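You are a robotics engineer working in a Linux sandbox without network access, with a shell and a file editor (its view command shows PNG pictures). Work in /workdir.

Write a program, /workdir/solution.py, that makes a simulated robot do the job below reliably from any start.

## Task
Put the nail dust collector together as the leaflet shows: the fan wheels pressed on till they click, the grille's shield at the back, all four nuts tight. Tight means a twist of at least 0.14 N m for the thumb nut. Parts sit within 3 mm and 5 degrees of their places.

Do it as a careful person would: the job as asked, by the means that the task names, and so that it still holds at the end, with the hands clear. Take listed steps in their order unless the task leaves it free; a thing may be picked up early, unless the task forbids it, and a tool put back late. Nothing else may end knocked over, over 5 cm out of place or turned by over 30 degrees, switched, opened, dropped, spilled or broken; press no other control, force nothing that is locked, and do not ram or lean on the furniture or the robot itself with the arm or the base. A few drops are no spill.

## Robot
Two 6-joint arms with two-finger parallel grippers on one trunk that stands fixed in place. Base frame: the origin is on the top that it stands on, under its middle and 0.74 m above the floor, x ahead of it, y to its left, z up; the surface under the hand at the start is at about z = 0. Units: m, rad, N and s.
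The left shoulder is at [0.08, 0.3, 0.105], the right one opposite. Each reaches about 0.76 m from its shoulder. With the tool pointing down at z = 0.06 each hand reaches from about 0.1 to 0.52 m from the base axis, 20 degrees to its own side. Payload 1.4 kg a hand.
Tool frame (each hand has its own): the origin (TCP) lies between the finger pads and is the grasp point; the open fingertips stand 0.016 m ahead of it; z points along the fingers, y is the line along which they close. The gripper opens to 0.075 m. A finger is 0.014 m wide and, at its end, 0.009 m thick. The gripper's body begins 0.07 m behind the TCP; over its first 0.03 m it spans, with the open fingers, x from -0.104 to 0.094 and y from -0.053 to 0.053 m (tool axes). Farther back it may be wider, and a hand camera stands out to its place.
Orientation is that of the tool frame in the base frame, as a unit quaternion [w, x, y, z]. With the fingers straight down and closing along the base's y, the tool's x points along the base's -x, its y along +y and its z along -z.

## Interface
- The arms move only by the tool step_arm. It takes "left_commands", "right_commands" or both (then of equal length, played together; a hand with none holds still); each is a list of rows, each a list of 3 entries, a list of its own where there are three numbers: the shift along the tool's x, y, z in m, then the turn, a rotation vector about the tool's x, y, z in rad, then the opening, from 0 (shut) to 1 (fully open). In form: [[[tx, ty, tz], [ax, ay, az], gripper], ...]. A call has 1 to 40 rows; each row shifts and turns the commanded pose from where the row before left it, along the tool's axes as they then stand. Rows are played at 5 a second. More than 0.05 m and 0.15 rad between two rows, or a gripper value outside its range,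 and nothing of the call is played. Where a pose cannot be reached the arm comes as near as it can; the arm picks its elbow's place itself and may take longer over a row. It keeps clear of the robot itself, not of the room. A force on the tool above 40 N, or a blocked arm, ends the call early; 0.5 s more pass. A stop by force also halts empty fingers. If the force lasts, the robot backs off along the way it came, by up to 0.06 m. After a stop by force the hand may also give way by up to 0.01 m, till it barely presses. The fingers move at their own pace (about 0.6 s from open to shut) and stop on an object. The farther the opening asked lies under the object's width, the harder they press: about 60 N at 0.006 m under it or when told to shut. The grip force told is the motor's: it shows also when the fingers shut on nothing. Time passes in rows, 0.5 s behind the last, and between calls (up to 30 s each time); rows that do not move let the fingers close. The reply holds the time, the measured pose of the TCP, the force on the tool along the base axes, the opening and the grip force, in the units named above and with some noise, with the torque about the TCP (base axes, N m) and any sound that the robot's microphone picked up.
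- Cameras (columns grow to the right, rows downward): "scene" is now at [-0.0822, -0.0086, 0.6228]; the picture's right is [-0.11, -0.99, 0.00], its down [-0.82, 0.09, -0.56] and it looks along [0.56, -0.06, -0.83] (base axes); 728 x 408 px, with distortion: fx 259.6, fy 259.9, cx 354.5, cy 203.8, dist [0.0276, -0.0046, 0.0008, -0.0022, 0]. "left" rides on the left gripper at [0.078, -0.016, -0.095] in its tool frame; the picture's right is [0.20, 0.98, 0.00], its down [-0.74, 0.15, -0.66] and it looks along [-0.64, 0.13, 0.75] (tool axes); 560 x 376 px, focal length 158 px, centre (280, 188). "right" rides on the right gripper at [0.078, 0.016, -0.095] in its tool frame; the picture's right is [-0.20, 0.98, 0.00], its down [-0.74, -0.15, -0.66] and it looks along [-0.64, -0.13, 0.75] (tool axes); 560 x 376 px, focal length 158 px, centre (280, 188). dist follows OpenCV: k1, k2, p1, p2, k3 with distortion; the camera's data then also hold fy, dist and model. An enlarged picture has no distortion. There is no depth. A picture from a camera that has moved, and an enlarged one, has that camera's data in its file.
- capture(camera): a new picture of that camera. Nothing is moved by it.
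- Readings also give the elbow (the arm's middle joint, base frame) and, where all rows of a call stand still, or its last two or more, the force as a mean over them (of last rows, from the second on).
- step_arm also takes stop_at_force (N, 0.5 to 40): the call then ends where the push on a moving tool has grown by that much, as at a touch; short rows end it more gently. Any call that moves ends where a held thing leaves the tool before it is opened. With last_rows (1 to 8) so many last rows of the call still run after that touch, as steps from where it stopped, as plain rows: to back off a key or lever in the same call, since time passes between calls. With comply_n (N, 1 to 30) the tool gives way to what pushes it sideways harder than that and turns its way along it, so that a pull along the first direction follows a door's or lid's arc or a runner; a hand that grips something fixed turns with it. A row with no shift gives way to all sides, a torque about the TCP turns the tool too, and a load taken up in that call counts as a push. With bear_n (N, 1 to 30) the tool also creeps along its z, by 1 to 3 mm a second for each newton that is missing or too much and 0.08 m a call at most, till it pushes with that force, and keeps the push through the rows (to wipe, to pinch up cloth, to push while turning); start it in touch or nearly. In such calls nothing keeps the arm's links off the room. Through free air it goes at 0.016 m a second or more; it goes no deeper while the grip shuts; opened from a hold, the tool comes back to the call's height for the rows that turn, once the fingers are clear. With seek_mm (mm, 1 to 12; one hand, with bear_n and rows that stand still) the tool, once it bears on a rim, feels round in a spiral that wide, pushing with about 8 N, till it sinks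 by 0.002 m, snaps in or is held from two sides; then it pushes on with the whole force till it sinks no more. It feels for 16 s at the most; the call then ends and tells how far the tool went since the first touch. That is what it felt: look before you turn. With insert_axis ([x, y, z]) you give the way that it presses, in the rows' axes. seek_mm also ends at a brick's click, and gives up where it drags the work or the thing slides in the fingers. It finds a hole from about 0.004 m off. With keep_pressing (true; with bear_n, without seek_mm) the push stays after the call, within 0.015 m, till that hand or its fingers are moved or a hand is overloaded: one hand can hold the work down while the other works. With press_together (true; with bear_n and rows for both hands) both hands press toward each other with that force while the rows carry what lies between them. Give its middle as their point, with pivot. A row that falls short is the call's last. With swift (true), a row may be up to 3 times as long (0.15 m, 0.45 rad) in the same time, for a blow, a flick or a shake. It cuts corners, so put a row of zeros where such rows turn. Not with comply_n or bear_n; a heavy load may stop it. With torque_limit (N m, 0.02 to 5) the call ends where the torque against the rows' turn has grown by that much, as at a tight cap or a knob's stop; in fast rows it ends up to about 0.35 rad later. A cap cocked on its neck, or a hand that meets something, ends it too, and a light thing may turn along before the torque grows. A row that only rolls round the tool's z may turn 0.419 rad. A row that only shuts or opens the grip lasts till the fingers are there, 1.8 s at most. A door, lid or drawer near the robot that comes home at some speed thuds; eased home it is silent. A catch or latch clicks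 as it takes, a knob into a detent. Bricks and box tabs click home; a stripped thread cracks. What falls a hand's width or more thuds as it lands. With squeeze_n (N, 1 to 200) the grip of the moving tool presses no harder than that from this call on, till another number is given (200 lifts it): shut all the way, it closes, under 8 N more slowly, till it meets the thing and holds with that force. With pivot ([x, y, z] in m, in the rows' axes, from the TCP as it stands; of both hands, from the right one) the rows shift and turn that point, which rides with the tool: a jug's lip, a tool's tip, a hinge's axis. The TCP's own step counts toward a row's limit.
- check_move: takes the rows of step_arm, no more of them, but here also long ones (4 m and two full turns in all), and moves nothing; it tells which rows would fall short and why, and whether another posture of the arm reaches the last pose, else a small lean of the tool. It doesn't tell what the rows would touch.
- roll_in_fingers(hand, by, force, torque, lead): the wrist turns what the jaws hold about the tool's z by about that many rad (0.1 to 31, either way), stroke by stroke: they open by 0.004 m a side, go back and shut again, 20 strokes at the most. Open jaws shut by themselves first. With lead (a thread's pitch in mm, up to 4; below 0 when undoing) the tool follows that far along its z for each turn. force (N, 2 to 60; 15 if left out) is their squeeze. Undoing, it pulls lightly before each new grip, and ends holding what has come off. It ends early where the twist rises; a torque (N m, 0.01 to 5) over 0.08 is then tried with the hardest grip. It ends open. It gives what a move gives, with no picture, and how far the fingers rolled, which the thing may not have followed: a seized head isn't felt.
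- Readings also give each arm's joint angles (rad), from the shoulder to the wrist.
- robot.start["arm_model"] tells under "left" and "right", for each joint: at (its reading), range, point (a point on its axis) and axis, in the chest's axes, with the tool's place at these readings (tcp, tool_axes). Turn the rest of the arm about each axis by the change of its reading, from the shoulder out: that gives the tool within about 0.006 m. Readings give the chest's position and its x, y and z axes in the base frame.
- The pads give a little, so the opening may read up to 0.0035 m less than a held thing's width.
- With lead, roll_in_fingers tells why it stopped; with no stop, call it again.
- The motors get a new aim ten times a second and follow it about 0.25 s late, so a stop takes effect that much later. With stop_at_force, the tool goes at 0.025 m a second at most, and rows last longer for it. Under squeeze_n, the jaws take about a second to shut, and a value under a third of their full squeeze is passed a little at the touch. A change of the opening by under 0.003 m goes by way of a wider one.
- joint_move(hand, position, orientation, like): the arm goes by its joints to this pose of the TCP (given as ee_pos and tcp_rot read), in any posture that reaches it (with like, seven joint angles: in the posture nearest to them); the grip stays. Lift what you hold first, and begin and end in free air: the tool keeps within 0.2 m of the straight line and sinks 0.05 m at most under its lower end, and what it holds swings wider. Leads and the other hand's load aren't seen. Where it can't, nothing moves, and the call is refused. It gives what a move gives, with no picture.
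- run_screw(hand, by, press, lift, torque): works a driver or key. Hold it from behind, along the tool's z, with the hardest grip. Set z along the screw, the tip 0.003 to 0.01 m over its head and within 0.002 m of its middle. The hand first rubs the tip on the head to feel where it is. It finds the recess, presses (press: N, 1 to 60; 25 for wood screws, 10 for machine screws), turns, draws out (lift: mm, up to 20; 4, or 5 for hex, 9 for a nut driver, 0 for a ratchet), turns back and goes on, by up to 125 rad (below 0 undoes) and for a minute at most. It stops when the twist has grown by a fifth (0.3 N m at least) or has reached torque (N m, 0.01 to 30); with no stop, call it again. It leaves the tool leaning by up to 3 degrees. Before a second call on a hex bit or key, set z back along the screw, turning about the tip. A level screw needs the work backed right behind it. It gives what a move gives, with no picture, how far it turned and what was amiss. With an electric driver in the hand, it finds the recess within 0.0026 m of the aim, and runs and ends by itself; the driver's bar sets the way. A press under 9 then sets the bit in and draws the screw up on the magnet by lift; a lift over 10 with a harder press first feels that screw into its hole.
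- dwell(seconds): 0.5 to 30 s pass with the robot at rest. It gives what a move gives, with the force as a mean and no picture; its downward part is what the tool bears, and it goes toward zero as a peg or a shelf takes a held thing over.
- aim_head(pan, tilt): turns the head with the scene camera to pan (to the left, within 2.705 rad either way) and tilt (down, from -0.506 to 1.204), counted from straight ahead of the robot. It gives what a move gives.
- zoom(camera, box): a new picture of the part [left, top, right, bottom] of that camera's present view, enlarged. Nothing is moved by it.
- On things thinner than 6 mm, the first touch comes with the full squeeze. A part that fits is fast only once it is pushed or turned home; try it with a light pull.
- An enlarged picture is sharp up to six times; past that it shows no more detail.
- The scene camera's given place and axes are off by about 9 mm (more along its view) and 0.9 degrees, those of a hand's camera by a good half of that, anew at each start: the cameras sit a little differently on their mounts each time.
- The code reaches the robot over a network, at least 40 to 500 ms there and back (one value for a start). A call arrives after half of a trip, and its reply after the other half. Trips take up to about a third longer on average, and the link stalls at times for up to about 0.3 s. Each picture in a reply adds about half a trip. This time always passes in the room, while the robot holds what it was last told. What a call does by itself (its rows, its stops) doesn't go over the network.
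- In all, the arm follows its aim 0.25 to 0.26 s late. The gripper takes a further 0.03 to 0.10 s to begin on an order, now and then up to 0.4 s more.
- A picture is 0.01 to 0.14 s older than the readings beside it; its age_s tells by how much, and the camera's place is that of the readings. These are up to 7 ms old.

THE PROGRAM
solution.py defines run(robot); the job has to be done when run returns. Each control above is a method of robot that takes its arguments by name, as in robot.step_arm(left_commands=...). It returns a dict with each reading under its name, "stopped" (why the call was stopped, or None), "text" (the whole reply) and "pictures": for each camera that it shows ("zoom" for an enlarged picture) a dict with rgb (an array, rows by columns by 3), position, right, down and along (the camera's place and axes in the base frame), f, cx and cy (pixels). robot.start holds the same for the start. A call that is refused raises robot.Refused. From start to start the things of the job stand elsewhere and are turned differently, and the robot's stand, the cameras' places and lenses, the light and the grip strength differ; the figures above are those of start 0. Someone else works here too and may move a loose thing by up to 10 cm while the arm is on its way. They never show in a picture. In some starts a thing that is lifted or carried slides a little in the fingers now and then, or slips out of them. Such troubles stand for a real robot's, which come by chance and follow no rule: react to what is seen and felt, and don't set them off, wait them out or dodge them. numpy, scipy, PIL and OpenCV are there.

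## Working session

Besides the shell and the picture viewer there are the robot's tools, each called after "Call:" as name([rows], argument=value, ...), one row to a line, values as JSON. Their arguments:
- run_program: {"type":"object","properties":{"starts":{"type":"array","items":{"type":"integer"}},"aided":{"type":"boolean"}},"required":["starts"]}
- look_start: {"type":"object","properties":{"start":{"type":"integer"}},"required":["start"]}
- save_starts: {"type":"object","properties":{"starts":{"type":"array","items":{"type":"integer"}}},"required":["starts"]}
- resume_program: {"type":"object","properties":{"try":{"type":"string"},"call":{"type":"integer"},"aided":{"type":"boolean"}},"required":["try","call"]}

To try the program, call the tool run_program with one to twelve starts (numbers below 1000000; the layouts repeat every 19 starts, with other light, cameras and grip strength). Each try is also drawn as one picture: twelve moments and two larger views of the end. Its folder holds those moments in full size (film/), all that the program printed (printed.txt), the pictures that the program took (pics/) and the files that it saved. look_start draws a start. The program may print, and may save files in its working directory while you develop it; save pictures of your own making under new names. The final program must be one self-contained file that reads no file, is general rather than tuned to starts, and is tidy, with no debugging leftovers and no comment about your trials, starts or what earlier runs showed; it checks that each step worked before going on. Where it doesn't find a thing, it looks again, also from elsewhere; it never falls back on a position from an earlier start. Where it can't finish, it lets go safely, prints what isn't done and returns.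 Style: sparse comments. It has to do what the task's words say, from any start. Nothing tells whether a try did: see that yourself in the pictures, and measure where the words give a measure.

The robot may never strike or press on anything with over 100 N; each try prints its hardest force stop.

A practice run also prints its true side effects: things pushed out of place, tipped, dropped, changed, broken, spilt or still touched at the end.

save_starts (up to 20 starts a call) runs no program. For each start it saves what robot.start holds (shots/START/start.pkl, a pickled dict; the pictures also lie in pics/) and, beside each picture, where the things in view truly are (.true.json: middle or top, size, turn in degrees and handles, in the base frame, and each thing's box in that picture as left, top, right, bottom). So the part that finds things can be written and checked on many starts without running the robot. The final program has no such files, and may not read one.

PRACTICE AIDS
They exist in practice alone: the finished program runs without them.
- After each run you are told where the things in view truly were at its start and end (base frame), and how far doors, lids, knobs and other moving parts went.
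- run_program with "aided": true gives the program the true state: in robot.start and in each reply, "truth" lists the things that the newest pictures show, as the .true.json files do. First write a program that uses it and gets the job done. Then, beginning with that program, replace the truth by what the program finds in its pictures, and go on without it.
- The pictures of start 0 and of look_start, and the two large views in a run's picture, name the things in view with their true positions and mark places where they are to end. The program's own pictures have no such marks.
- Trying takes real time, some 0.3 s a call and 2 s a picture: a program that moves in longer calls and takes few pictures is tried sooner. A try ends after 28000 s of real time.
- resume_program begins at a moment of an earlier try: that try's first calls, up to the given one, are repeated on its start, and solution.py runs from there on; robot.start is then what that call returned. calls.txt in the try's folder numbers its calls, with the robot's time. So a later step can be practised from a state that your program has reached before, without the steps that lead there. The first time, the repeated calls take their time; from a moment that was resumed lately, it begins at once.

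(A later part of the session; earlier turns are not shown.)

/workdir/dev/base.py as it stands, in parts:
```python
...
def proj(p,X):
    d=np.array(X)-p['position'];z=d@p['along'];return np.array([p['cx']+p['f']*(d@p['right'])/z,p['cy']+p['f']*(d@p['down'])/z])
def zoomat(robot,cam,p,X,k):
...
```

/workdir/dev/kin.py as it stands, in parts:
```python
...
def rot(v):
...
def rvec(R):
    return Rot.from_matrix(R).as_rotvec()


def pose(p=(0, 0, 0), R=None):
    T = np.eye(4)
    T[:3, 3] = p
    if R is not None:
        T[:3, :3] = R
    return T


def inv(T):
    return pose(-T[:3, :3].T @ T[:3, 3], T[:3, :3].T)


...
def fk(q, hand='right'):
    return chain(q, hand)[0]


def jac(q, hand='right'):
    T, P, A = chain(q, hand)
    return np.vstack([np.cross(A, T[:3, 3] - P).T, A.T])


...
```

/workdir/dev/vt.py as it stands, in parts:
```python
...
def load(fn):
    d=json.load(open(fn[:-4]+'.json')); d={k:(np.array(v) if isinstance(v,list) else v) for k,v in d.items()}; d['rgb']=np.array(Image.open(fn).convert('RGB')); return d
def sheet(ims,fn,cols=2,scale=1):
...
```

View /workdir/view/a.png

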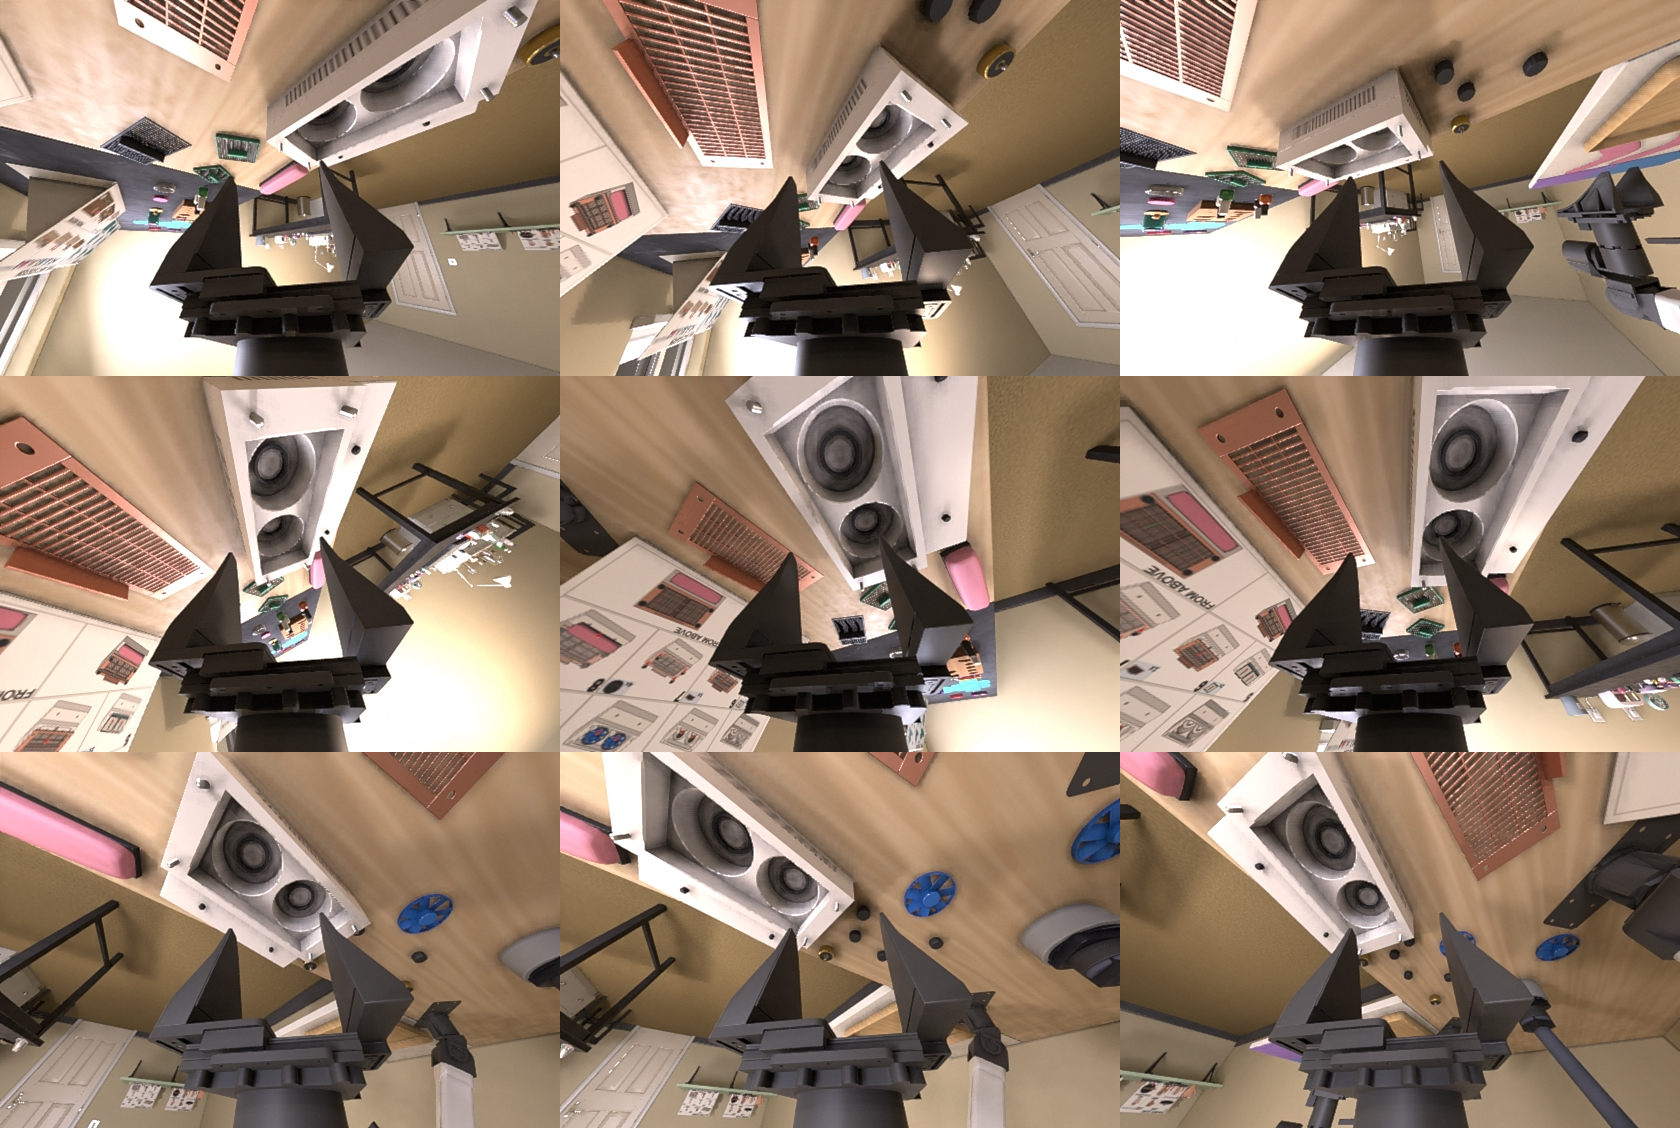

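```bash
cd /workdir; cat > dev/vis.py <<'EOF'
import cv2
import numpy as np
from kin import *

MM = 1e-3


def move(T, P):
    return np.asarray(P, float) @ T[:3, :3].T + T[:3, 3]


def twist(x):
    return pose(x[:3], rot(x[3:6]))


def untwist(T):
    return np.r_[T[:3, 3], rvec(T[:3, :3])]


def unit(v):
    v = np.asarray(v, float)
    return v / np.maximum(np.linalg.norm(v, axis=-1, keepdims=True), 1e-12)


class Shape:
    """Upright boxes (x, y, width, depth, z) and discs (x, y, diameter, z) in mm; later ones override earlier."""

    def __init__(self, *prisms, pad=None, step=1.0):
        self.prisms = [np.array(p, float) * MM for p in prisms]
        self.pad = pad
        self.top = max(p[-1] for p in self.prisms)
        self.half = np.max([np.abs(p[:2]) + (p[2:4] if len(p) == 5 else p[2]) / 2 for p in self.prisms], 0)
        gx, gy = (np.arange(-h - MM, h + MM, MM / 2) for h in self.half)
        self.grid = self.height(np.stack(np.meshgrid(gx, gy, indexing='ij'), -1))
        edges = []
        for k, p in enumerate(self.prisms):
            if len(p) == 4:
                a = np.linspace(0, 2 * np.pi, max(16, int(np.pi * p[2] / MM / step + .37)), endpoint=False)
                out = np.c_[np.cos(a), np.sin(a)]
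                xy = p[:2] + out * p[2] / 2
            else:
                xy, out = [], []
                for n in np.array([[1., 0], [0, 1], [-1, 0], [0, -1]]):
                    t = n[::-1] * [-1, 1]
                    count = int(abs(t @ p[2:4]) / MM / step + .37)
                    s = np.linspace(-1, 1, count + 2)[1:-1, None]
                    xy.append(p[:2] + (n + s * t) * p[2:4] / 2)
                    out.append(np.tile(n, (count, 1)))
                    corner = p[:2] + (n + t) * p[2:4] / 2
                    hs = np.sort(self.height(corner + np.array([[1, 1], [1, -1], [-1, 1], [-1, -1]]) * .2 * MM))
                    lo, hi = (hs[2], hs[3]) if hs[3] - hs[2] > hs[1] - hs[0] else (hs[0], hs[1])
                    for z in np.linspace(lo, hi, int((hi - lo) / MM / step + .37) + 2)[2:-2]:
                        edges.append([[*corner, z, 0, 0, 1, 1, k]])
                xy, out = np.vstack(xy), np.vstack(out)
            inner, outer = self.height(xy - out * .2 * MM), self.height(xy + out * .2 * MM)
            ok = (np.abs(inner - outer) > .2 * MM) & (np.abs(inner - p[-1]) < 1e-6)
            rest = np.c_[-out[:, 1], out[:, 0], np.zeros(len(out))]
            wall, index = np.abs(inner - outer), np.full(len(out), k)
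            edges.append(np.c_[xy, np.maximum(inner, outer), rest, np.ones(len(out)), index][ok])
            edges.append(np.c_[xy, np.minimum(inner, outer), rest, wall, index][ok])
        self.edges = np.vstack(edges)

    def height(self, xy):
        h = np.zeros(xy.shape[:-1])
        for p in self.prisms:
            d = np.abs(xy - p[:2])
            h[np.hypot(d[..., 0], d[..., 1]) < p[2] / 2 if len(p) == 4 else (d < p[2:4] / 2).all(-1)] = p[-1]
        return h

    def hides(self, P, eye, skip=1.2 * MM):
        ray = unit(eye - P)
        with np.errstate(divide='ignore', invalid='ignore'):
            a = (np.r_[-self.half, 0] - P) / ray
            b = (np.r_[self.half, self.top] - P) / ray
        near = np.maximum(np.nanmax(np.minimum(a, b), 1), skip)
        far = np.nanmin(np.maximum(a, b), 1)
        hit = np.flatnonzero(far > near)
        s = near[hit, None] + (far - near)[hit, None] * np.linspace(0, 1, 40) ** 1.5
        X = P[hit, None] + ray[hit, None] * s[..., None]
        i = np.clip(np.rint((X[..., :2] + self.half + MM) / (MM / 2)).astype(int), 0, np.array(self.grid.shape) - 1)
        hidden = np.zeros(len(P), bool)
        hidden[hit] = (self.grid[i[..., 0], i[..., 1]] > X[..., 2] + .4 * MM).any(1)
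        return hidden

    def outline(self, eye):
        rims = [self.edges]
        for k, p in enumerate(self.prisms):
            d = eye[:2] - p[:2]
            if len(p) == 4 and np.hypot(*d) > p[2]:
                for a in np.arctan2(d[1], d[0]) + np.array([1, -1]) * np.arccos(p[2] / 2 / np.hypot(*d)):
                    n = np.array([np.cos(a), np.sin(a)])
                    lo, hi = self.height(p[:2] + n * (p[2] / 2 + np.array([[.2], [-.2]]) * MM))
                    for z in np.linspace(lo, hi, max(0, int((hi - lo) / MM + .37)) + 2)[2:-2]:
                        rims.append([[*(p[:2] + n * p[2] / 2), z, 0, 0, 1, 1, k]])
        return np.vstack(rims)


class View:
    def __init__(self, pic):
        rgb = pic['rgb']
        self.f, self.c = pic['f'], np.array([pic['cx'], pic['cy']]) - .5
        if pic.get('dist') is not None:
            K = np.array([[self.f, 0, self.c[0]], [0, pic['fy'], self.c[1]], [0, 0, 1]])
            rgb = cv2.undistort(rgb, K, np.asarray(pic['dist'], float), None, K * [[1, 1, 1], [1, self.f / pic['fy'], 1], [1, 1, 1]])
        self.rgb = rgb
        self.size = np.array(rgb.shape[1::-1])
        self.img = np.log(cv2.GaussianBlur(rgb.astype(np.float32), (0, 0), .7) + 40)
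        U, _, V = np.linalg.svd(np.c_[pic['right'], pic['down'], pic['along']])
        self.T = pose(pic['position'], U @ V)
        self.mask = np.zeros(rgb.shape[:2], np.uint8)

    def project(self, X):
        return X[..., :2] / np.maximum(X[..., 2:], 1e-3) * self.f + self.c

    def ray(self, u):
        u = (np.asarray(u, float) - self.c) / self.f
        return np.concatenate([u, np.ones(u.shape[:-1] + (1,))], -1)

    def shows(self, u, border=3):
        ok = ((u > border) & (u < self.size - 1 - border)).all(-1)
        i = np.clip(np.rint(u).astype(int), 0, self.size - 1)
        return ok & (self.mask[i[..., 1], i[..., 0]] == 0)

    def sample(self, img, u):
        u = u.astype(np.float32)
        return cv2.remap(img, u[..., 0], u[..., 1], cv2.INTER_LINEAR, borderMode=cv2.BORDER_REPLICATE)

    def visible(self, shape, T, others=(), gap=3.0):
        """Edge points of a shape at pose T (camera frame) that are in sight, and their picture normals."""
        eye = inv(T)[:3, 3]
        E = shape.outline(eye)
        X = move(T, E[:, :3])
        u = self.project(X)
        t = self.project(move(T, E[:, :3] + E[:, 3:6] * MM)) - u
        n = unit(t)[:, ::-1] * [-1, 1]
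        wall = self.project(move(T, E[:, :3] + np.outer(np.minimum(E[:, 6], .02), [0, 0, 1]))) - u
        ok = (X[:, 2] > .03) & self.shows(u) & ((E[:, 6] == 1) | (np.abs((wall * n).sum(1)) > 4))
        walk = np.cumsum(np.minimum(np.linalg.norm(t, axis=1) / gap, 1))
        ok &= np.diff(np.floor(walk), prepend=0) > 0
        ok[ok] = ~shape.hides(E[ok, :3], eye)
        for other, To in others:
            ok[ok] = ~other.hides(move(inv(To), X[ok]), inv(To)[:3, 3])
        self.last = ok, E
        return E[ok, :3], u[ok], n[ok]

    def edges(self, u, n, reach):
        """The three best edges along each normal: offsets in pixels and strengths."""
        s = np.arange(-reach - 1, reach + 1.01, .5)
        line = u[:, None] + n[:, None] * s[:, None]
        t = (n[:, ::-1] * [-1, 1])[:, None]
        prof = sum(self.sample(self.img, line + t * k) for k in (-1.2, 0, 1.2)) / 3
        g = np.linalg.norm(prof[:, 2:] - prof[:, :-2], axis=2)
        a, b, c = g[:, :-2], g[:, 1:-1], g[:, 2:]
        peak = np.where((b > a) & (b >= c) & (b > .012) & self.shows(line[:, 2:-2], 1), b, 0)
        at = s[2:-2] + .25 * (a - c) / np.minimum(a - 2 * b + c, -1e-9)
        best = np.argsort(-peak, 1)[:, :3]
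        return np.take_along_axis(at, best, 1), np.take_along_axis(peak, best, 1)

    def slopes(self, X, n):
        z = X[:, 2:]
        a = np.c_[n, -(n * X[:, :2] / z).sum(1)] * self.f / z
        return np.c_[a, np.cross(X, a)]


def pick_edges(now, at, strength, scale):
    d = now[:, None] - at
    vote = np.minimum(strength / .08, 1) * (strength / np.maximum(strength[:, :1], 1e-9)) ** .5 / (1 + (d / scale) ** 2) ** 2
    k = vote.argmax(1)[:, None]
    return np.take_along_axis(d, k, 1)[:, 0], np.take_along_axis(vote, k, 1)[:, 0]


def fit(view, shape, T, prior, reaches=(8, 4, 2.5), others=()):
    """Refines T (shape in the camera frame); prior is the information on a twist applied from the left."""
    T0 = T
    for reach in reaches:
        P, u, n = view.visible(shape, T, others)
        if len(P) < 10:
            return T, 0, prior * 0
        at, strength = view.edges(u, n, reach)
        for scale in np.geomspace(reach / 1.5, max(reach / 4, .6), 5):
            X = move(T, P)
            d, w = pick_edges(((view.project(X) - u) * n).sum(1), at, strength, scale)
            J = view.slopes(X, n)
            H = J.T @ (J * w[:, None]) / (2 * scale) ** 2
            T = twist(-np.linalg.solve(H + prior, J.T @ (d * w) / (2 * scale) ** 2 + prior @ untwist(T @ inv(T0)))) @ T
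    return T, np.mean((np.abs(d) < 1) & (w > .05)), H


def shifts(view, shape, T, span, count=3):
    P, u, n = view.visible(shape, T, gap=6)
    g = np.stack([cv2.Sobel(cv2.GaussianBlur(view.img, (0, 0), 1.2), cv2.CV_32F, *k) / 8 for k in ((1, 0), (0, 1))], -1)
    out = []
    s = np.arange(-span, span + .1, 1.5)
    score = np.zeros((len(s), len(s)))
    X = move(T, P)
    for i, a in enumerate(s):
        U = np.stack([view.project(X @ rot(np.array([a, b, 0]) / view.f).T) for b in s])
        k = np.clip(np.rint(U).astype(int), 0, view.size - 1)
        G = g[k[..., 1], k[..., 0]]
        along = np.linalg.norm((G * n[None, :, None]).sum(-1), axis=-1)
        full = np.linalg.norm(G.reshape(*G.shape[:2], 6), axis=-1)
        score[i] = (np.minimum(along / .03, 1) * (along / (full + .003)) ** 4 * view.shows(U)).mean(1)
    peaks = np.argwhere(score == cv2.dilate(score, np.ones((3, 3))))
    peaks = sorted(peaks, key=lambda p: -score[tuple(p)])[:count]
    return [pose(R=rot(np.array([s[i], s[j], 0]) / view.f)) @ T for i, j in peaks]


def draw(view, shape, T, k=2, img=None, colour=(255, 0, 0), others=()):
    if img is None:
        img = cv2.resize(view.rgb, None, fx=k, fy=k, interpolation=cv2.INTER_CUBIC)
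        img[cv2.resize(view.mask, None, fx=k, fy=k, interpolation=cv2.INTER_NEAREST) > 0, 2] = 130
    P, u, n = view.visible(shape, T, others)
    for p in (u + .5) * k - .5:
        cv2.circle(img, tuple(np.rint(p * 16).astype(int)), 12, colour, -1, cv2.LINE_AA, 4)
    return img
EOF
cat > dev/shapes.py <<'EOF'
from vis import *
CASE0=dict(H=67,hp=43,ym=-23.5,rw=172,rd=86,hd=43,wx=42.5,wd=77,wf=12,so=44,si=35,sh=20,sf=12,sx=98,sy=37,sd=5.5,st=81,px=60,py=-57,pd=7,pt=50,W=220,D=165,yc=29.5)
def case(g):
    globals().update({'_'+k:v for k,v in g.items()})
    B=_D/2
    p=[(0,(_ym-B)/2,_W,_ym+B,_hp),(0,(_ym+B)/2,_W,B-_ym,_H),(0,_yc,_rw,_rd,_hd)]
    for s in (-1,1):
        p+=[(s*_wx,_yc,_wd,_wf),(s*_wx,_yc,_so,_sh),(s*_wx,_yc,_si,_sf),(s*_px,_py,_pd,_pt),(s*_sx,_yc+_sy,_sd,_st),(s*_sx,_yc-_sy,_sd,_st)]
    return Shape(*p)
EOF
cat > dev/t.py <<'EOF'
import sys; sys.path.insert(0,'dev')
from shapes import *; from vt import *
import pickle,time
np.set_printoptions(precision=2,suppress=True,linewidth=200)
S=case(CASE0)
out=[];ims=[]
for s in (0,7):
    L=pickle.load(open(f'runs/007_start{s}/log.pkl','rb'))
    t=[t for t in L[0][2]['truth'] if 'case' in t['name']][0]
    W=pose([*t['centre'][:2],0],rot([0,0,np.radians(t['yaw'])]))
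    fs=sorted(glob.glob(f'runs/007_start{s}/pics/*right.png'))[1:37]
    E=[e for e in L[1:] if e[4] and e[4][0]=='cal']
    for fn,e in zip(fs,E):
        t0=time.time()
        v=View(load(fn))
        cv2.fillPoly(v.mask,[np.array([[232,168],[140,285],[180,376],[400,376],[422,240],[322,150],[312,160],[333,275],[246,268]])],1)
        T0=inv(v.T)@W
        prior=np.diag(1/np.array([.01,.01,.01,.05,.05,.05])**2)
        T,q,H=max((fit(v,S,T,prior,(6,6,4,2.5)) for T in shifts(v,S,T0,24)),key=lambda r:r[1])
        C=W@inv(T)
        print(s,fn[-13:],round(q,2),(C[:3,3]-v.T[:3,3])*1000,np.degrees(rvec(C[:3,:3]@v.T[:3,:3].T)),round(time.time()-t0,2))
        out.append((fn,T,q,e[2],W,v.mask))
        ims.append(draw(v,S,T)[:480,200:1000])
pickle.dump(out,open('view/fits.pkl','wb'))
sheet(ims[2:36:6],'view/a.png',2)
EOF
python3 dev/t.py | awk 'NR%3==0'
```

```text
0 016_right.png 0.49 [ 4.13 -1.13 -5.71] [-0.11 -4.36  1.59] 1.01
0 023_right.png 0.75 [-4.27  7.36  5.04] [ 1.4  -0.27 -2.73] 0.68
0 030_right.png 0.73 [-7.08  9.96  6.14] [ 1.18 -0.24 -2.71] 0.8
0 037_right.png 0.45 [-4.81  0.87 -1.43] [ 0.19 -2.54 -0.18] 1.1
0 043_right.png 0.77 [6.76 3.79 0.95] [-0.5  -1.91 -3.11] 0.81
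0 050_right.png 0.81 [7.03 1.64 0.27] [-0.35 -2.07 -3.5 ] 0.79
0 057_right.png 0.59 [4.16 9.44 1.1 ] [ 0.63 -0.24 -1.46] 0.9
0 063_right.png 0.8 [ 5.91  6.1  -0.47] [-0.22 -1.88 -3.42] 0.82
0 070_right.png 0.57 [-1.33 -4.66  0.64] [ 0.34 -1.21 -3.48] 1.03
0 077_right.png 0.56 [16.6   9.2  13.87] [-2.74  4.89 -1.68] 0.85
0 084_right.png 0.47 [ 6.44 -2.38  2.49] [ 0.11  1.26 -1.15] 0.86
0 091_right.png 0.67 [-1.71 -2.66 -6.45] [ 1.6  -0.9  -3.28] 0.77
7 016_right.png 0.75 [ -1.68 -10.78  -0.36] [1.69 0.27 2.36] 0.89
7 023_right.png 0.84 [ -0.23 -10.09  -0.19] [1.75 0.54 1.86] 0.66
7 030_right.png 0.83 [ 7.58 -7.8  -0.51] [1.48 1.6  2.56] 0.7
7 037_right.png 0.81 [6.05 2.45 1.69] [0.32 1.48 2.82] 0.63
7 044_right.png 0.73 [ -0.64 -10.69  -0.88] [0.57 0.55 3.05] 1.02
7 051_right.png 0.83 [-4.92 -6.6   2.39] [ 2.25 -0.12  1.55] 0.64
7 058_right.png 0.85 [-7.57 -6.22  0.75] [ 2.33 -0.3   1.37] 0.77
7 065_right.png 0.78 [-4.2  -7.52 -0.29] [ 2.29 -0.35  1.21] 0.88
7 071_right.png 0.84 [-5.31 -9.82 -0.7 ] [2.13 0.3  1.32] 0.68
7 079_right.png 0.84 [ 6.93 -1.32 -9.74] [2.36 1.19 1.02] 0.82
7 086_right.png 0.76 [ 7.49 -2.44 -4.69] [1.73 0.51 2.18] 1.26
7 093_right.png 0.68 [ 4.27  0.48 -4.84] [1.03 1.73 0.99] 1.22
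```

View /workdir/view/a.png

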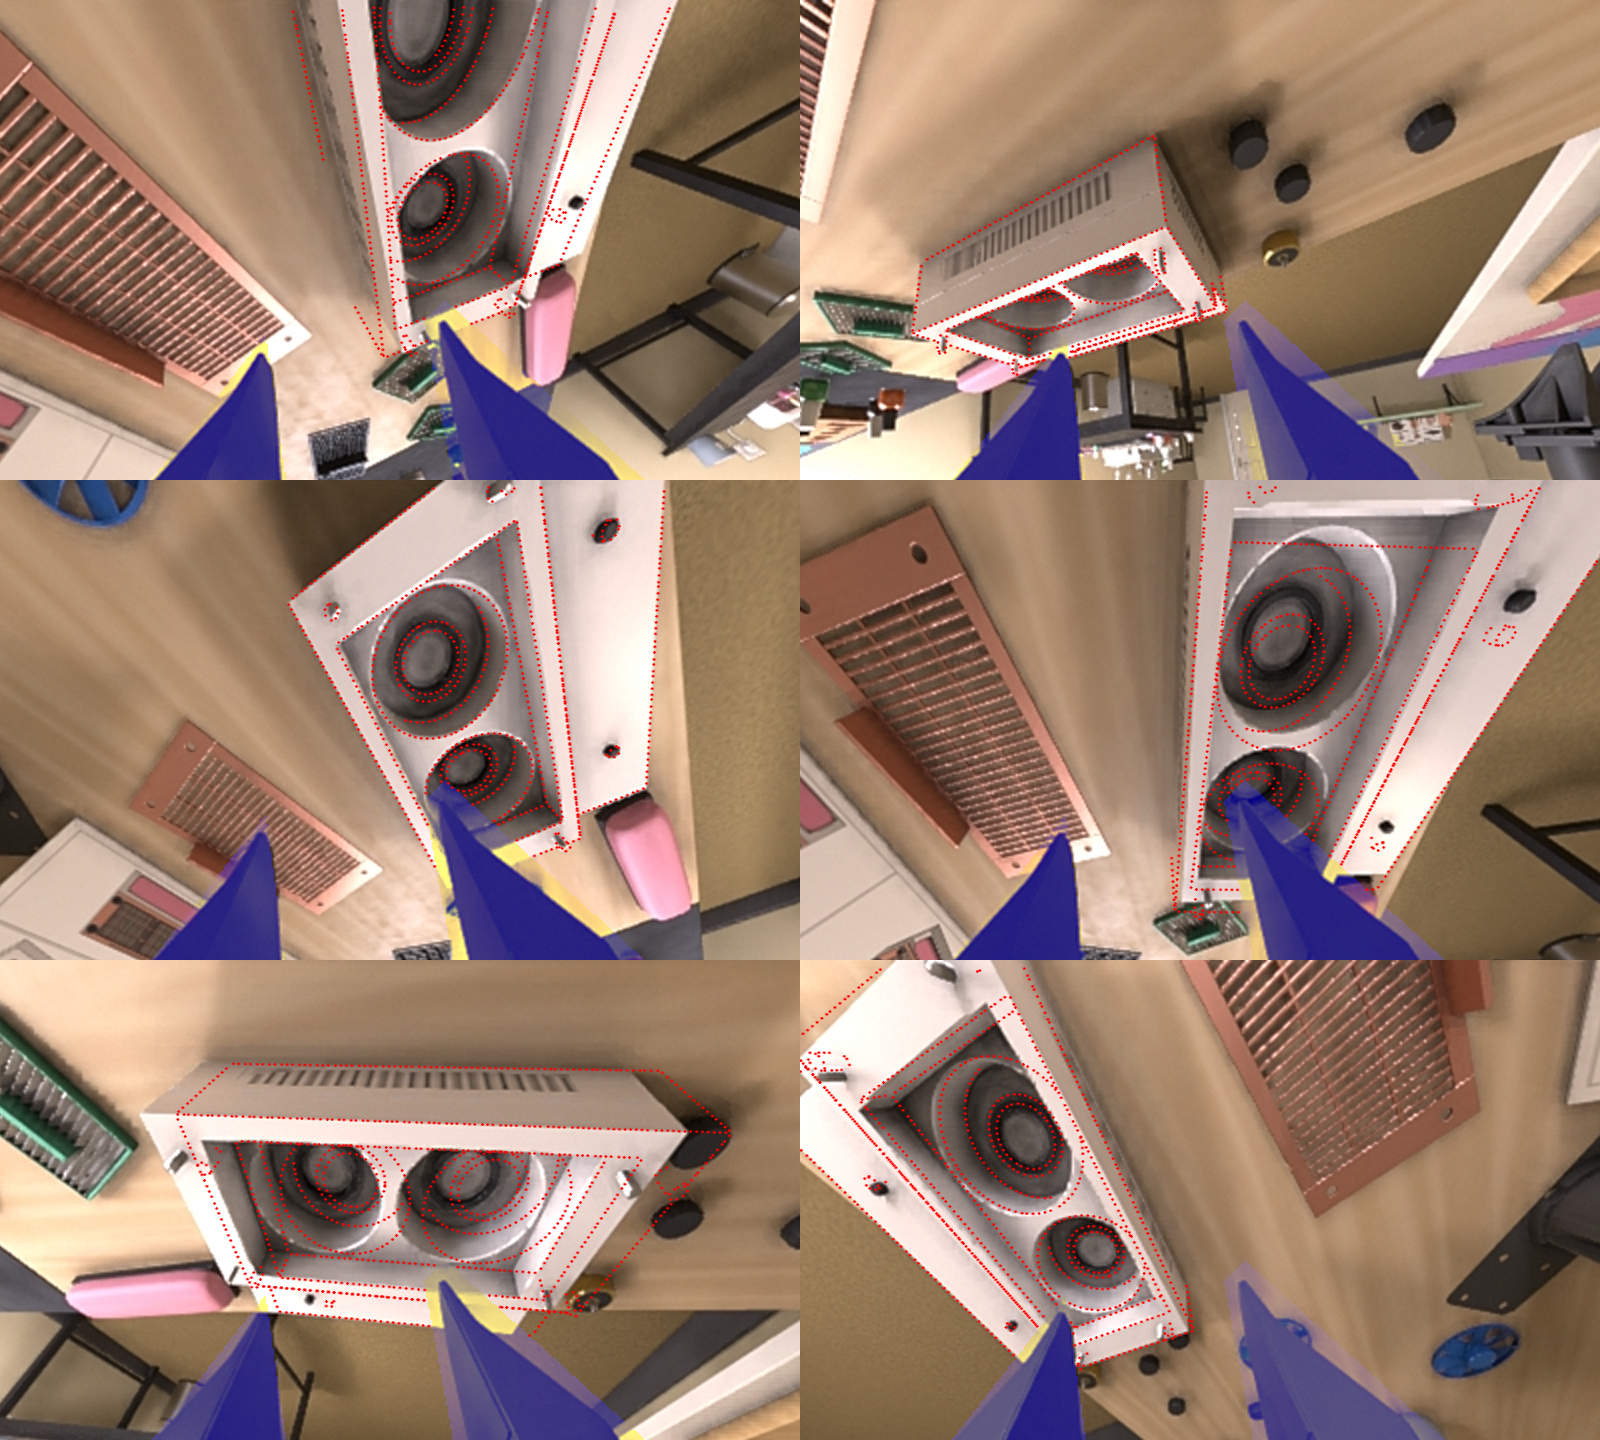

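```bash
cd /workdir; cat > dev/ba.py <<'EOF'
from shapes import *
from scipy.optimize import least_squares
import scipy.sparse as sp
def bundle(make,g,free,views,Ts,rounds=3,reach=3,verbose=True,others=None):
    g=dict(g);Ts=list(Ts)
    for it in range(rounds):
        S=make(g);Ss=[make({**g,k:g[k]+1e-4}) for k in free]
        n=len(free);H=np.eye(n)/4**2;b=np.zeros(n);keep=[];qs=[]
        for i,v in enumerate(views):
            prior=np.diag(1/np.array([.02,.02,.02,.1,.1,.1])**2)
            Ts[i],q,_=fit(v,S,Ts[i],prior,(reach,));qs.append(q)
            T=Ts[i];P,u,nn=v.visible(S,T);ok,E=v.last
            if len(P)<10: continue
            at,st=v.edges(u,nn,reach);d,w=pick_edges(np.zeros(len(P)),at,st,reach/2.5 if it<rounds-1 else .8)
            J=v.slopes(move(T,P),nn);eye=inv(T)[:3,3]
            G=[]
            for S2 in Ss:
                E2=S2.outline(eye)
                if E2.shape==E.shape and np.abs(E2-E)[:,:3].max()<1e-5: dP=(E2[ok,:3]-P)/1e-4
                else:
                    from scipy.spatial import cKDTree
                    dd,k=cKDTree(E2[:,:3]).query(P); dP=(E2[k,:3]-P)/1e-4*(dd<1e-6)[:,None]
                G.append((J[:,:3]*(dP@T[:3,:3].T)).sum(1))
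            G=np.array(G).T
            A=J.T@(J*w[:,None])+prior;B=J.T@(G*w[:,None]);Ai=np.linalg.inv(A)
            H+=G.T@(G*w[:,None])-B.T@Ai@B;b+=G.T@(d*w)-B.T@Ai@(J.T@(d*w))
        dx=-np.linalg.solve(H,b)*1.3
        for k,x in zip(free,dx):g[k]+=x
    sd=np.sqrt(np.diag(np.linalg.inv(H)))
    if verbose:print('q',np.round(np.mean(qs),3),' '.join(f'{k}={g[k]:.2f}({s:.2f})' for k,s in zip(free,sd)))
    return g,Ts
EOF
cat > dev/t2.py <<'EOF'
import sys; sys.path.insert(0,'dev')
from ba import *; from vt import *
import pickle,time
np.set_printoptions(precision=2,suppress=True,linewidth=200)
CAM=pose([.078,.016,-.095],Rot.from_matrix(np.array([[-.2028,.9792,0],[-.7385,-.153,-.6567],[-.6431,-.133,.7541]]).T).as_matrix())
F=pickle.load(open('view/fits.pkl','rb'))
def rq(r):
    q=np.delete(r['right_joint angles'],2)
    for i in range(3):
        T=fk(q);J=jac(q);R=Rot.from_quat(np.roll(r['right_tcp_rot'],-1)).as_matrix()
        A=np.vstack([J[:3]/1e-4,J[3:]/6e-4,np.eye(6)/4e-4]);b=np.r_[(r['right_ee_pos']-T[:3,3])/1e-4,rvec(R@T[:3,:3].T)/6e-4,(np.delete(r['right_joint angles'],2)-q)/4e-4]
        q=q+np.linalg.lstsq(A,b,rcond=None)[0]
    return q
S=case(CASE0);views=[];Ts=[];meta=[]
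for s in (0,1):
    D=F[36*s:36*s+36];W=D[0][4]
    good=[d for d in D if d[2]>.72];Q=[rq(d[3]) for d in good]
    def pred(x,q): return inv(fk(q+x[:6])@CAM@twist(x[6:12]))@W@twist([x[12],x[13],0,0,0,x[14]])
    def res(x): return np.concatenate([untwist(inv(d[1])@pred(x,q))*[1,1,1,.15,.15,.15]*1000 for d,q in zip(good,Q)]+[x*10])
    o=least_squares(res,np.zeros(15),loss='soft_l1');print(len(good),np.degrees(o.x[:6]),o.x[6:9]*1000,np.degrees(o.x[9:12]),o.x[12:14]*1000,np.degrees(o.x[14]),'rms',o.fun[:-15].reshape(-1,6).std(0))
    for d in D:
        v=View(load(d[0]));v.mask=d[5];q=rq(d[3])
        T,ql,H=fit(v,S,pred(o.x,q),np.diag(1/np.array([.003,.003,.003,.01,.01,.01])**2),(6,4,2.5))
        views.append(v);Ts.append(T);meta.append((d[0],q,W,d[3]));print(round(ql,2),end=' ')
    print()
free=[k for k in CASE0 if k not in('W',)]
g=CASE0
for i in range(3):
    g,Ts=bundle(case,g,free,views[::2]+views[37::2],Ts[::2]+Ts[37::2] if i==0 else Ts,rounds=3,reach=4 if i==0 else 3)
pickle.dump((g,meta),open('view/case.pkl','wb'))
V=views[::2]+views[37::2];S=case(g)
sheet([draw(V[i],S,Ts[i],3)[:560,400:1300] for i in (5,8,30,40)],'view/a.png',2)
EOF
time python3 dev/t2.py
```

```text
Traceback (most recent call last):
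  File "/workdir/dev/t2.py", line 17, in <module>
    good=[d for d in D if d[2]>.72];Q=[rq(d[3]) for d in good]
                                       ~~^^^^^^
  File "/workdir/dev/t2.py", line 8, in rq
    q=np.delete(r['right_joint angles'],2)
                ~^^^^^^^^^^^^^^^^^^^^^^
KeyError: 'right_joint angles'

real	0m1.170s
user	0m1.162s
sys	0m0.156s
```

View /workdir/view/a.png

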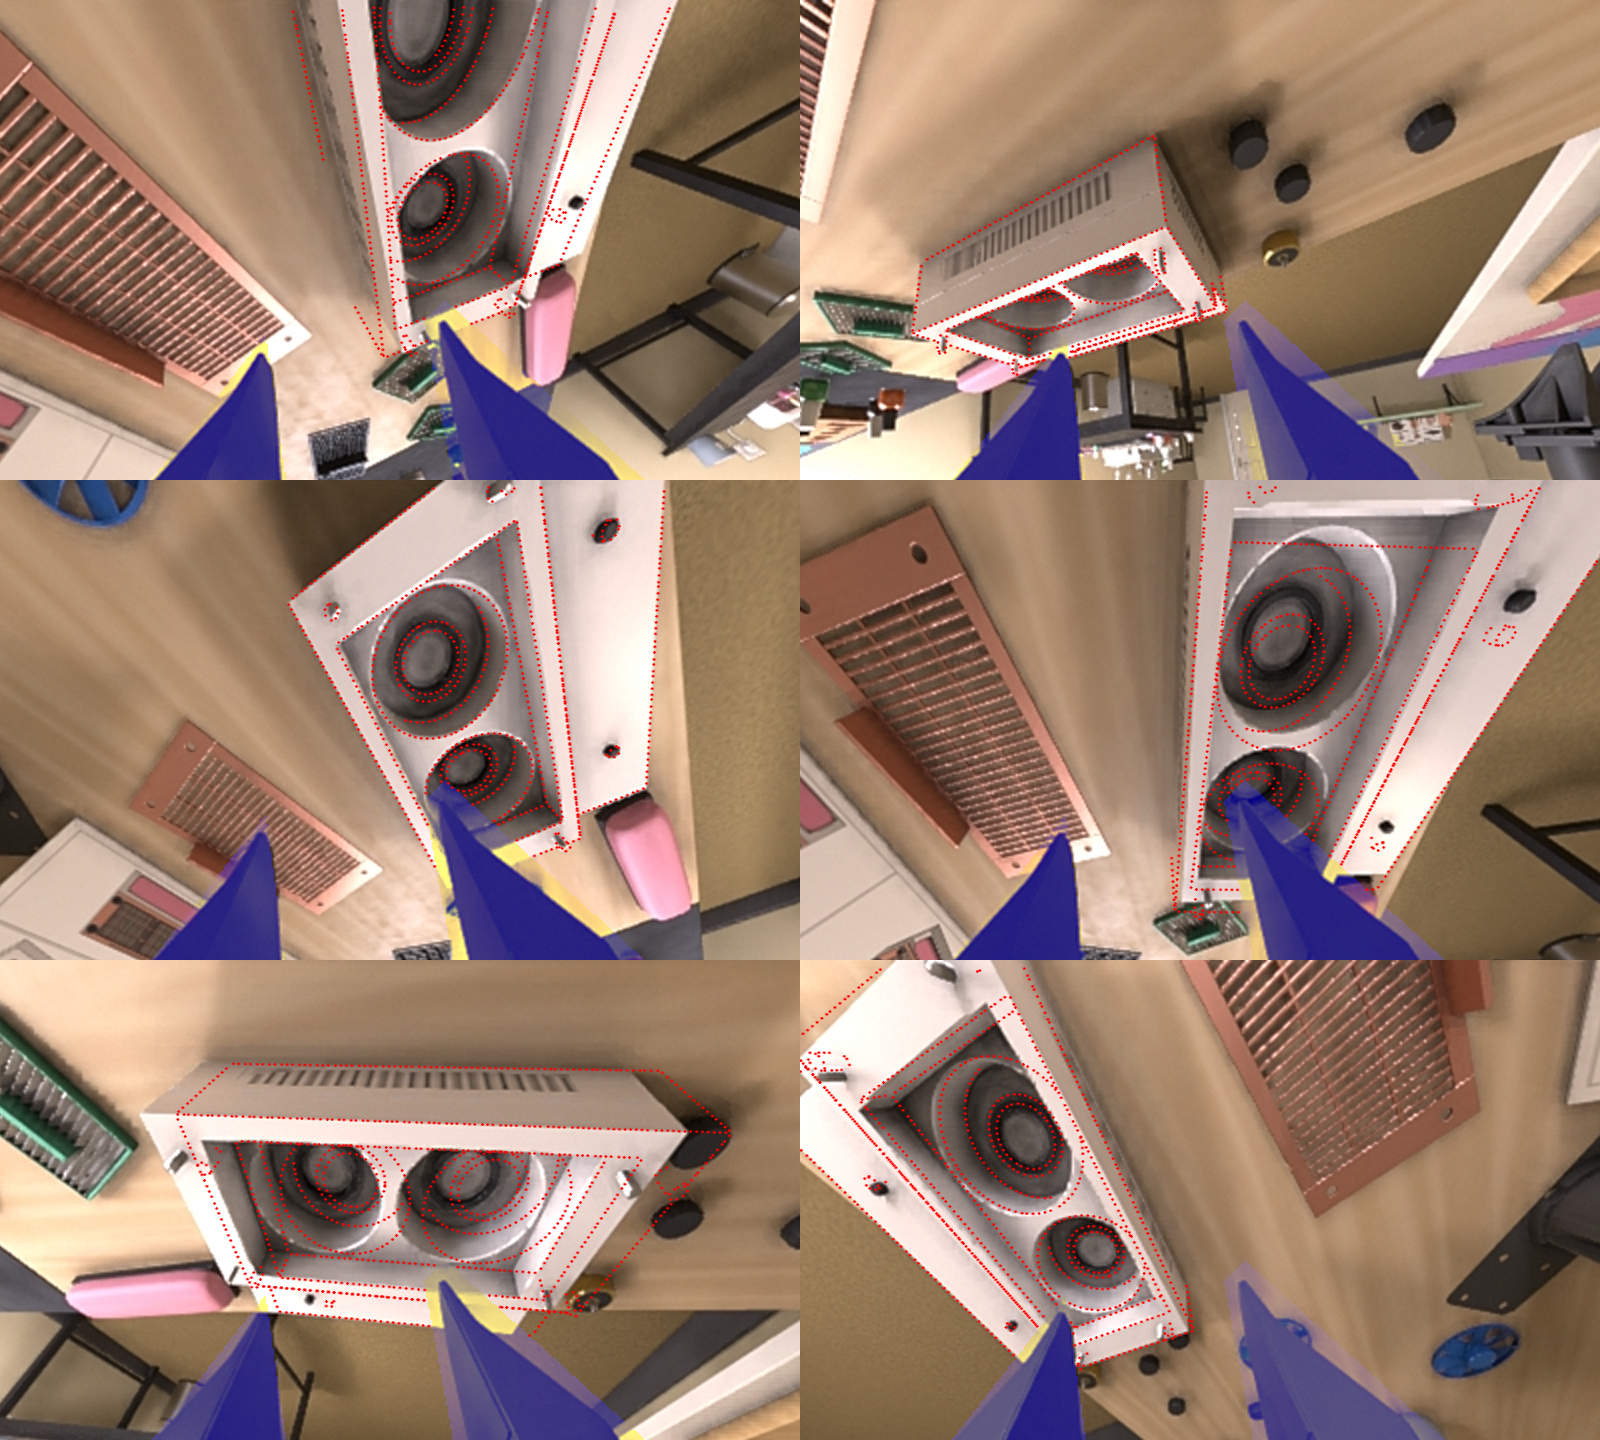

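```bash
cd /workdir; python3 - <<'EOF'
s=open('dev/t2.py').read()
s=s.replace("S=case(CASE0);views","""R=[]
for st in (0,7):
    L=pickle.load(open(f'runs/007_start{st}/log.pkl','rb'))
    R+=[L[i-1][2] for i in range(1,len(L)) if L[i][4] and L[i][4][0]=='cal']
F=[(d[0],d[1],d[2],r,d[4],d[5]) for d,r in zip(F,R)]
M=np.array([untwist(inv(CAM)@inv(fk(rq(d[3])))@View(load(d[0])).T) for d in F]);print(M.mean(0)*1000,M.std(0)*1000,np.median(M,0)*1000)
S=case(CASE0);views""")
open('dev/t2.py','w').write(s)
EOF
time python3 dev/t2.py
```

```text
[ 0.28  0.43 -0.15  0.4  -0.21  0.14] [0.55 0.33 0.44 0.67 1.03 0.88] [ 0.33  0.35 -0.27  0.4  -0.18  0.08]
12 [ 0.05  1.32 -0.9  -1.35  0.97  1.52] [ 5.16  4.35 -6.41] [ 0.29 -0.39  1.62] [-5.26 -7.37] -0.0007318848477380324 rms [0.98 0.85 0.57 1.08 0.94 1.13]
0.66 0.67 0.66 0.72 0.75 0.72 0.77 0.8 0.71 0.86 0.8 0.69 0.7 0.76 0.77 0.83 0.82 0.8 0.73 0.73 0.72 0.71 0.85 0.8 0.77 0.77 0.72 0.71 0.68 0.7 0.72 0.71 0.75 0.64 0.67 0.74 
34 [-0.23  0.59  0.38 -0.5  -2.2  -0.91] [-6.33  4.01  0.74] [ 0.    0.91 -0.35] [ 2.21 -2.59] 0.1501193303688732 rms [1.15 0.97 0.76 0.91 0.73 0.81]
0.78 0.74 0.76 0.78 0.85 0.84 0.82 0.84 0.84 0.85 0.83 0.79 0.74 0.87 0.72 0.84 0.84 0.82 0.85 0.86 0.85 0.81 0.87 0.83 0.84 0.83 0.83 0.81 0.8 0.83 0.76 0.8 0.76 0.8 0.87 0.78 
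q 0.847 H=64.82(0.12) hp=42.09(0.13) ym=-23.77(0.05) rw=171.65(0.06) rd=85.75(0.05) hd=41.30(0.12) wx=43.13(0.02) wd=77.56(0.04) wf=6.06(0.13) so=43.73(0.08) si=35.50(0.08) sh=17.34(0.14) sf=8.39(0.23) sx=98.06(0.04) sy=36.13(0.05) sd=4.44(0.06) st=78.56(0.15) px=60.03(0.09) py=-57.11(0.15) pd=7.26(0.15) pt=47.35(0.23) D=164.52(0.09) yc=29.47(0.04)
q 0.854 H=64.73(0.12) hp=42.00(0.13) ym=-23.76(0.05) rw=171.55(0.05) rd=85.73(0.05) hd=41.40(0.12) wx=43.34(0.02) wd=77.95(0.04) wf=5.58(0.13) so=43.41(0.07) si=35.87(0.08) sh=16.86(0.13) sf=7.92(0.21) sx=98.12(0.04) sy=35.94(0.05) sd=4.46(0.06) st=78.47(0.15) px=59.98(0.09) py=-57.02(0.15) pd=7.64(0.14) pt=46.86(0.22) D=164.58(0.09) yc=29.50(0.04)
q 0.854 H=64.69(0.12) hp=42.01(0.13) ym=-23.77(0.05) rw=171.51(0.05) rd=85.73(0.05) hd=41.40(0.12) wx=43.40(0.02) wd=78.08(0.04) wf=5.44(0.13) so=43.13(0.07) si=36.11(0.08) sh=16.39(0.14) sf=7.75(0.21) sx=98.10(0.04) sy=35.89(0.05) sd=4.52(0.05) st=78.42(0.15) px=59.98(0.09) py=-56.99(0.15) pd=7.97(0.14) pt=46.41(0.22) D=164.58(0.09) yc=29.50(0.04)
real	3m45.644s
user	3m43.887s
sys	0m1.864s
```

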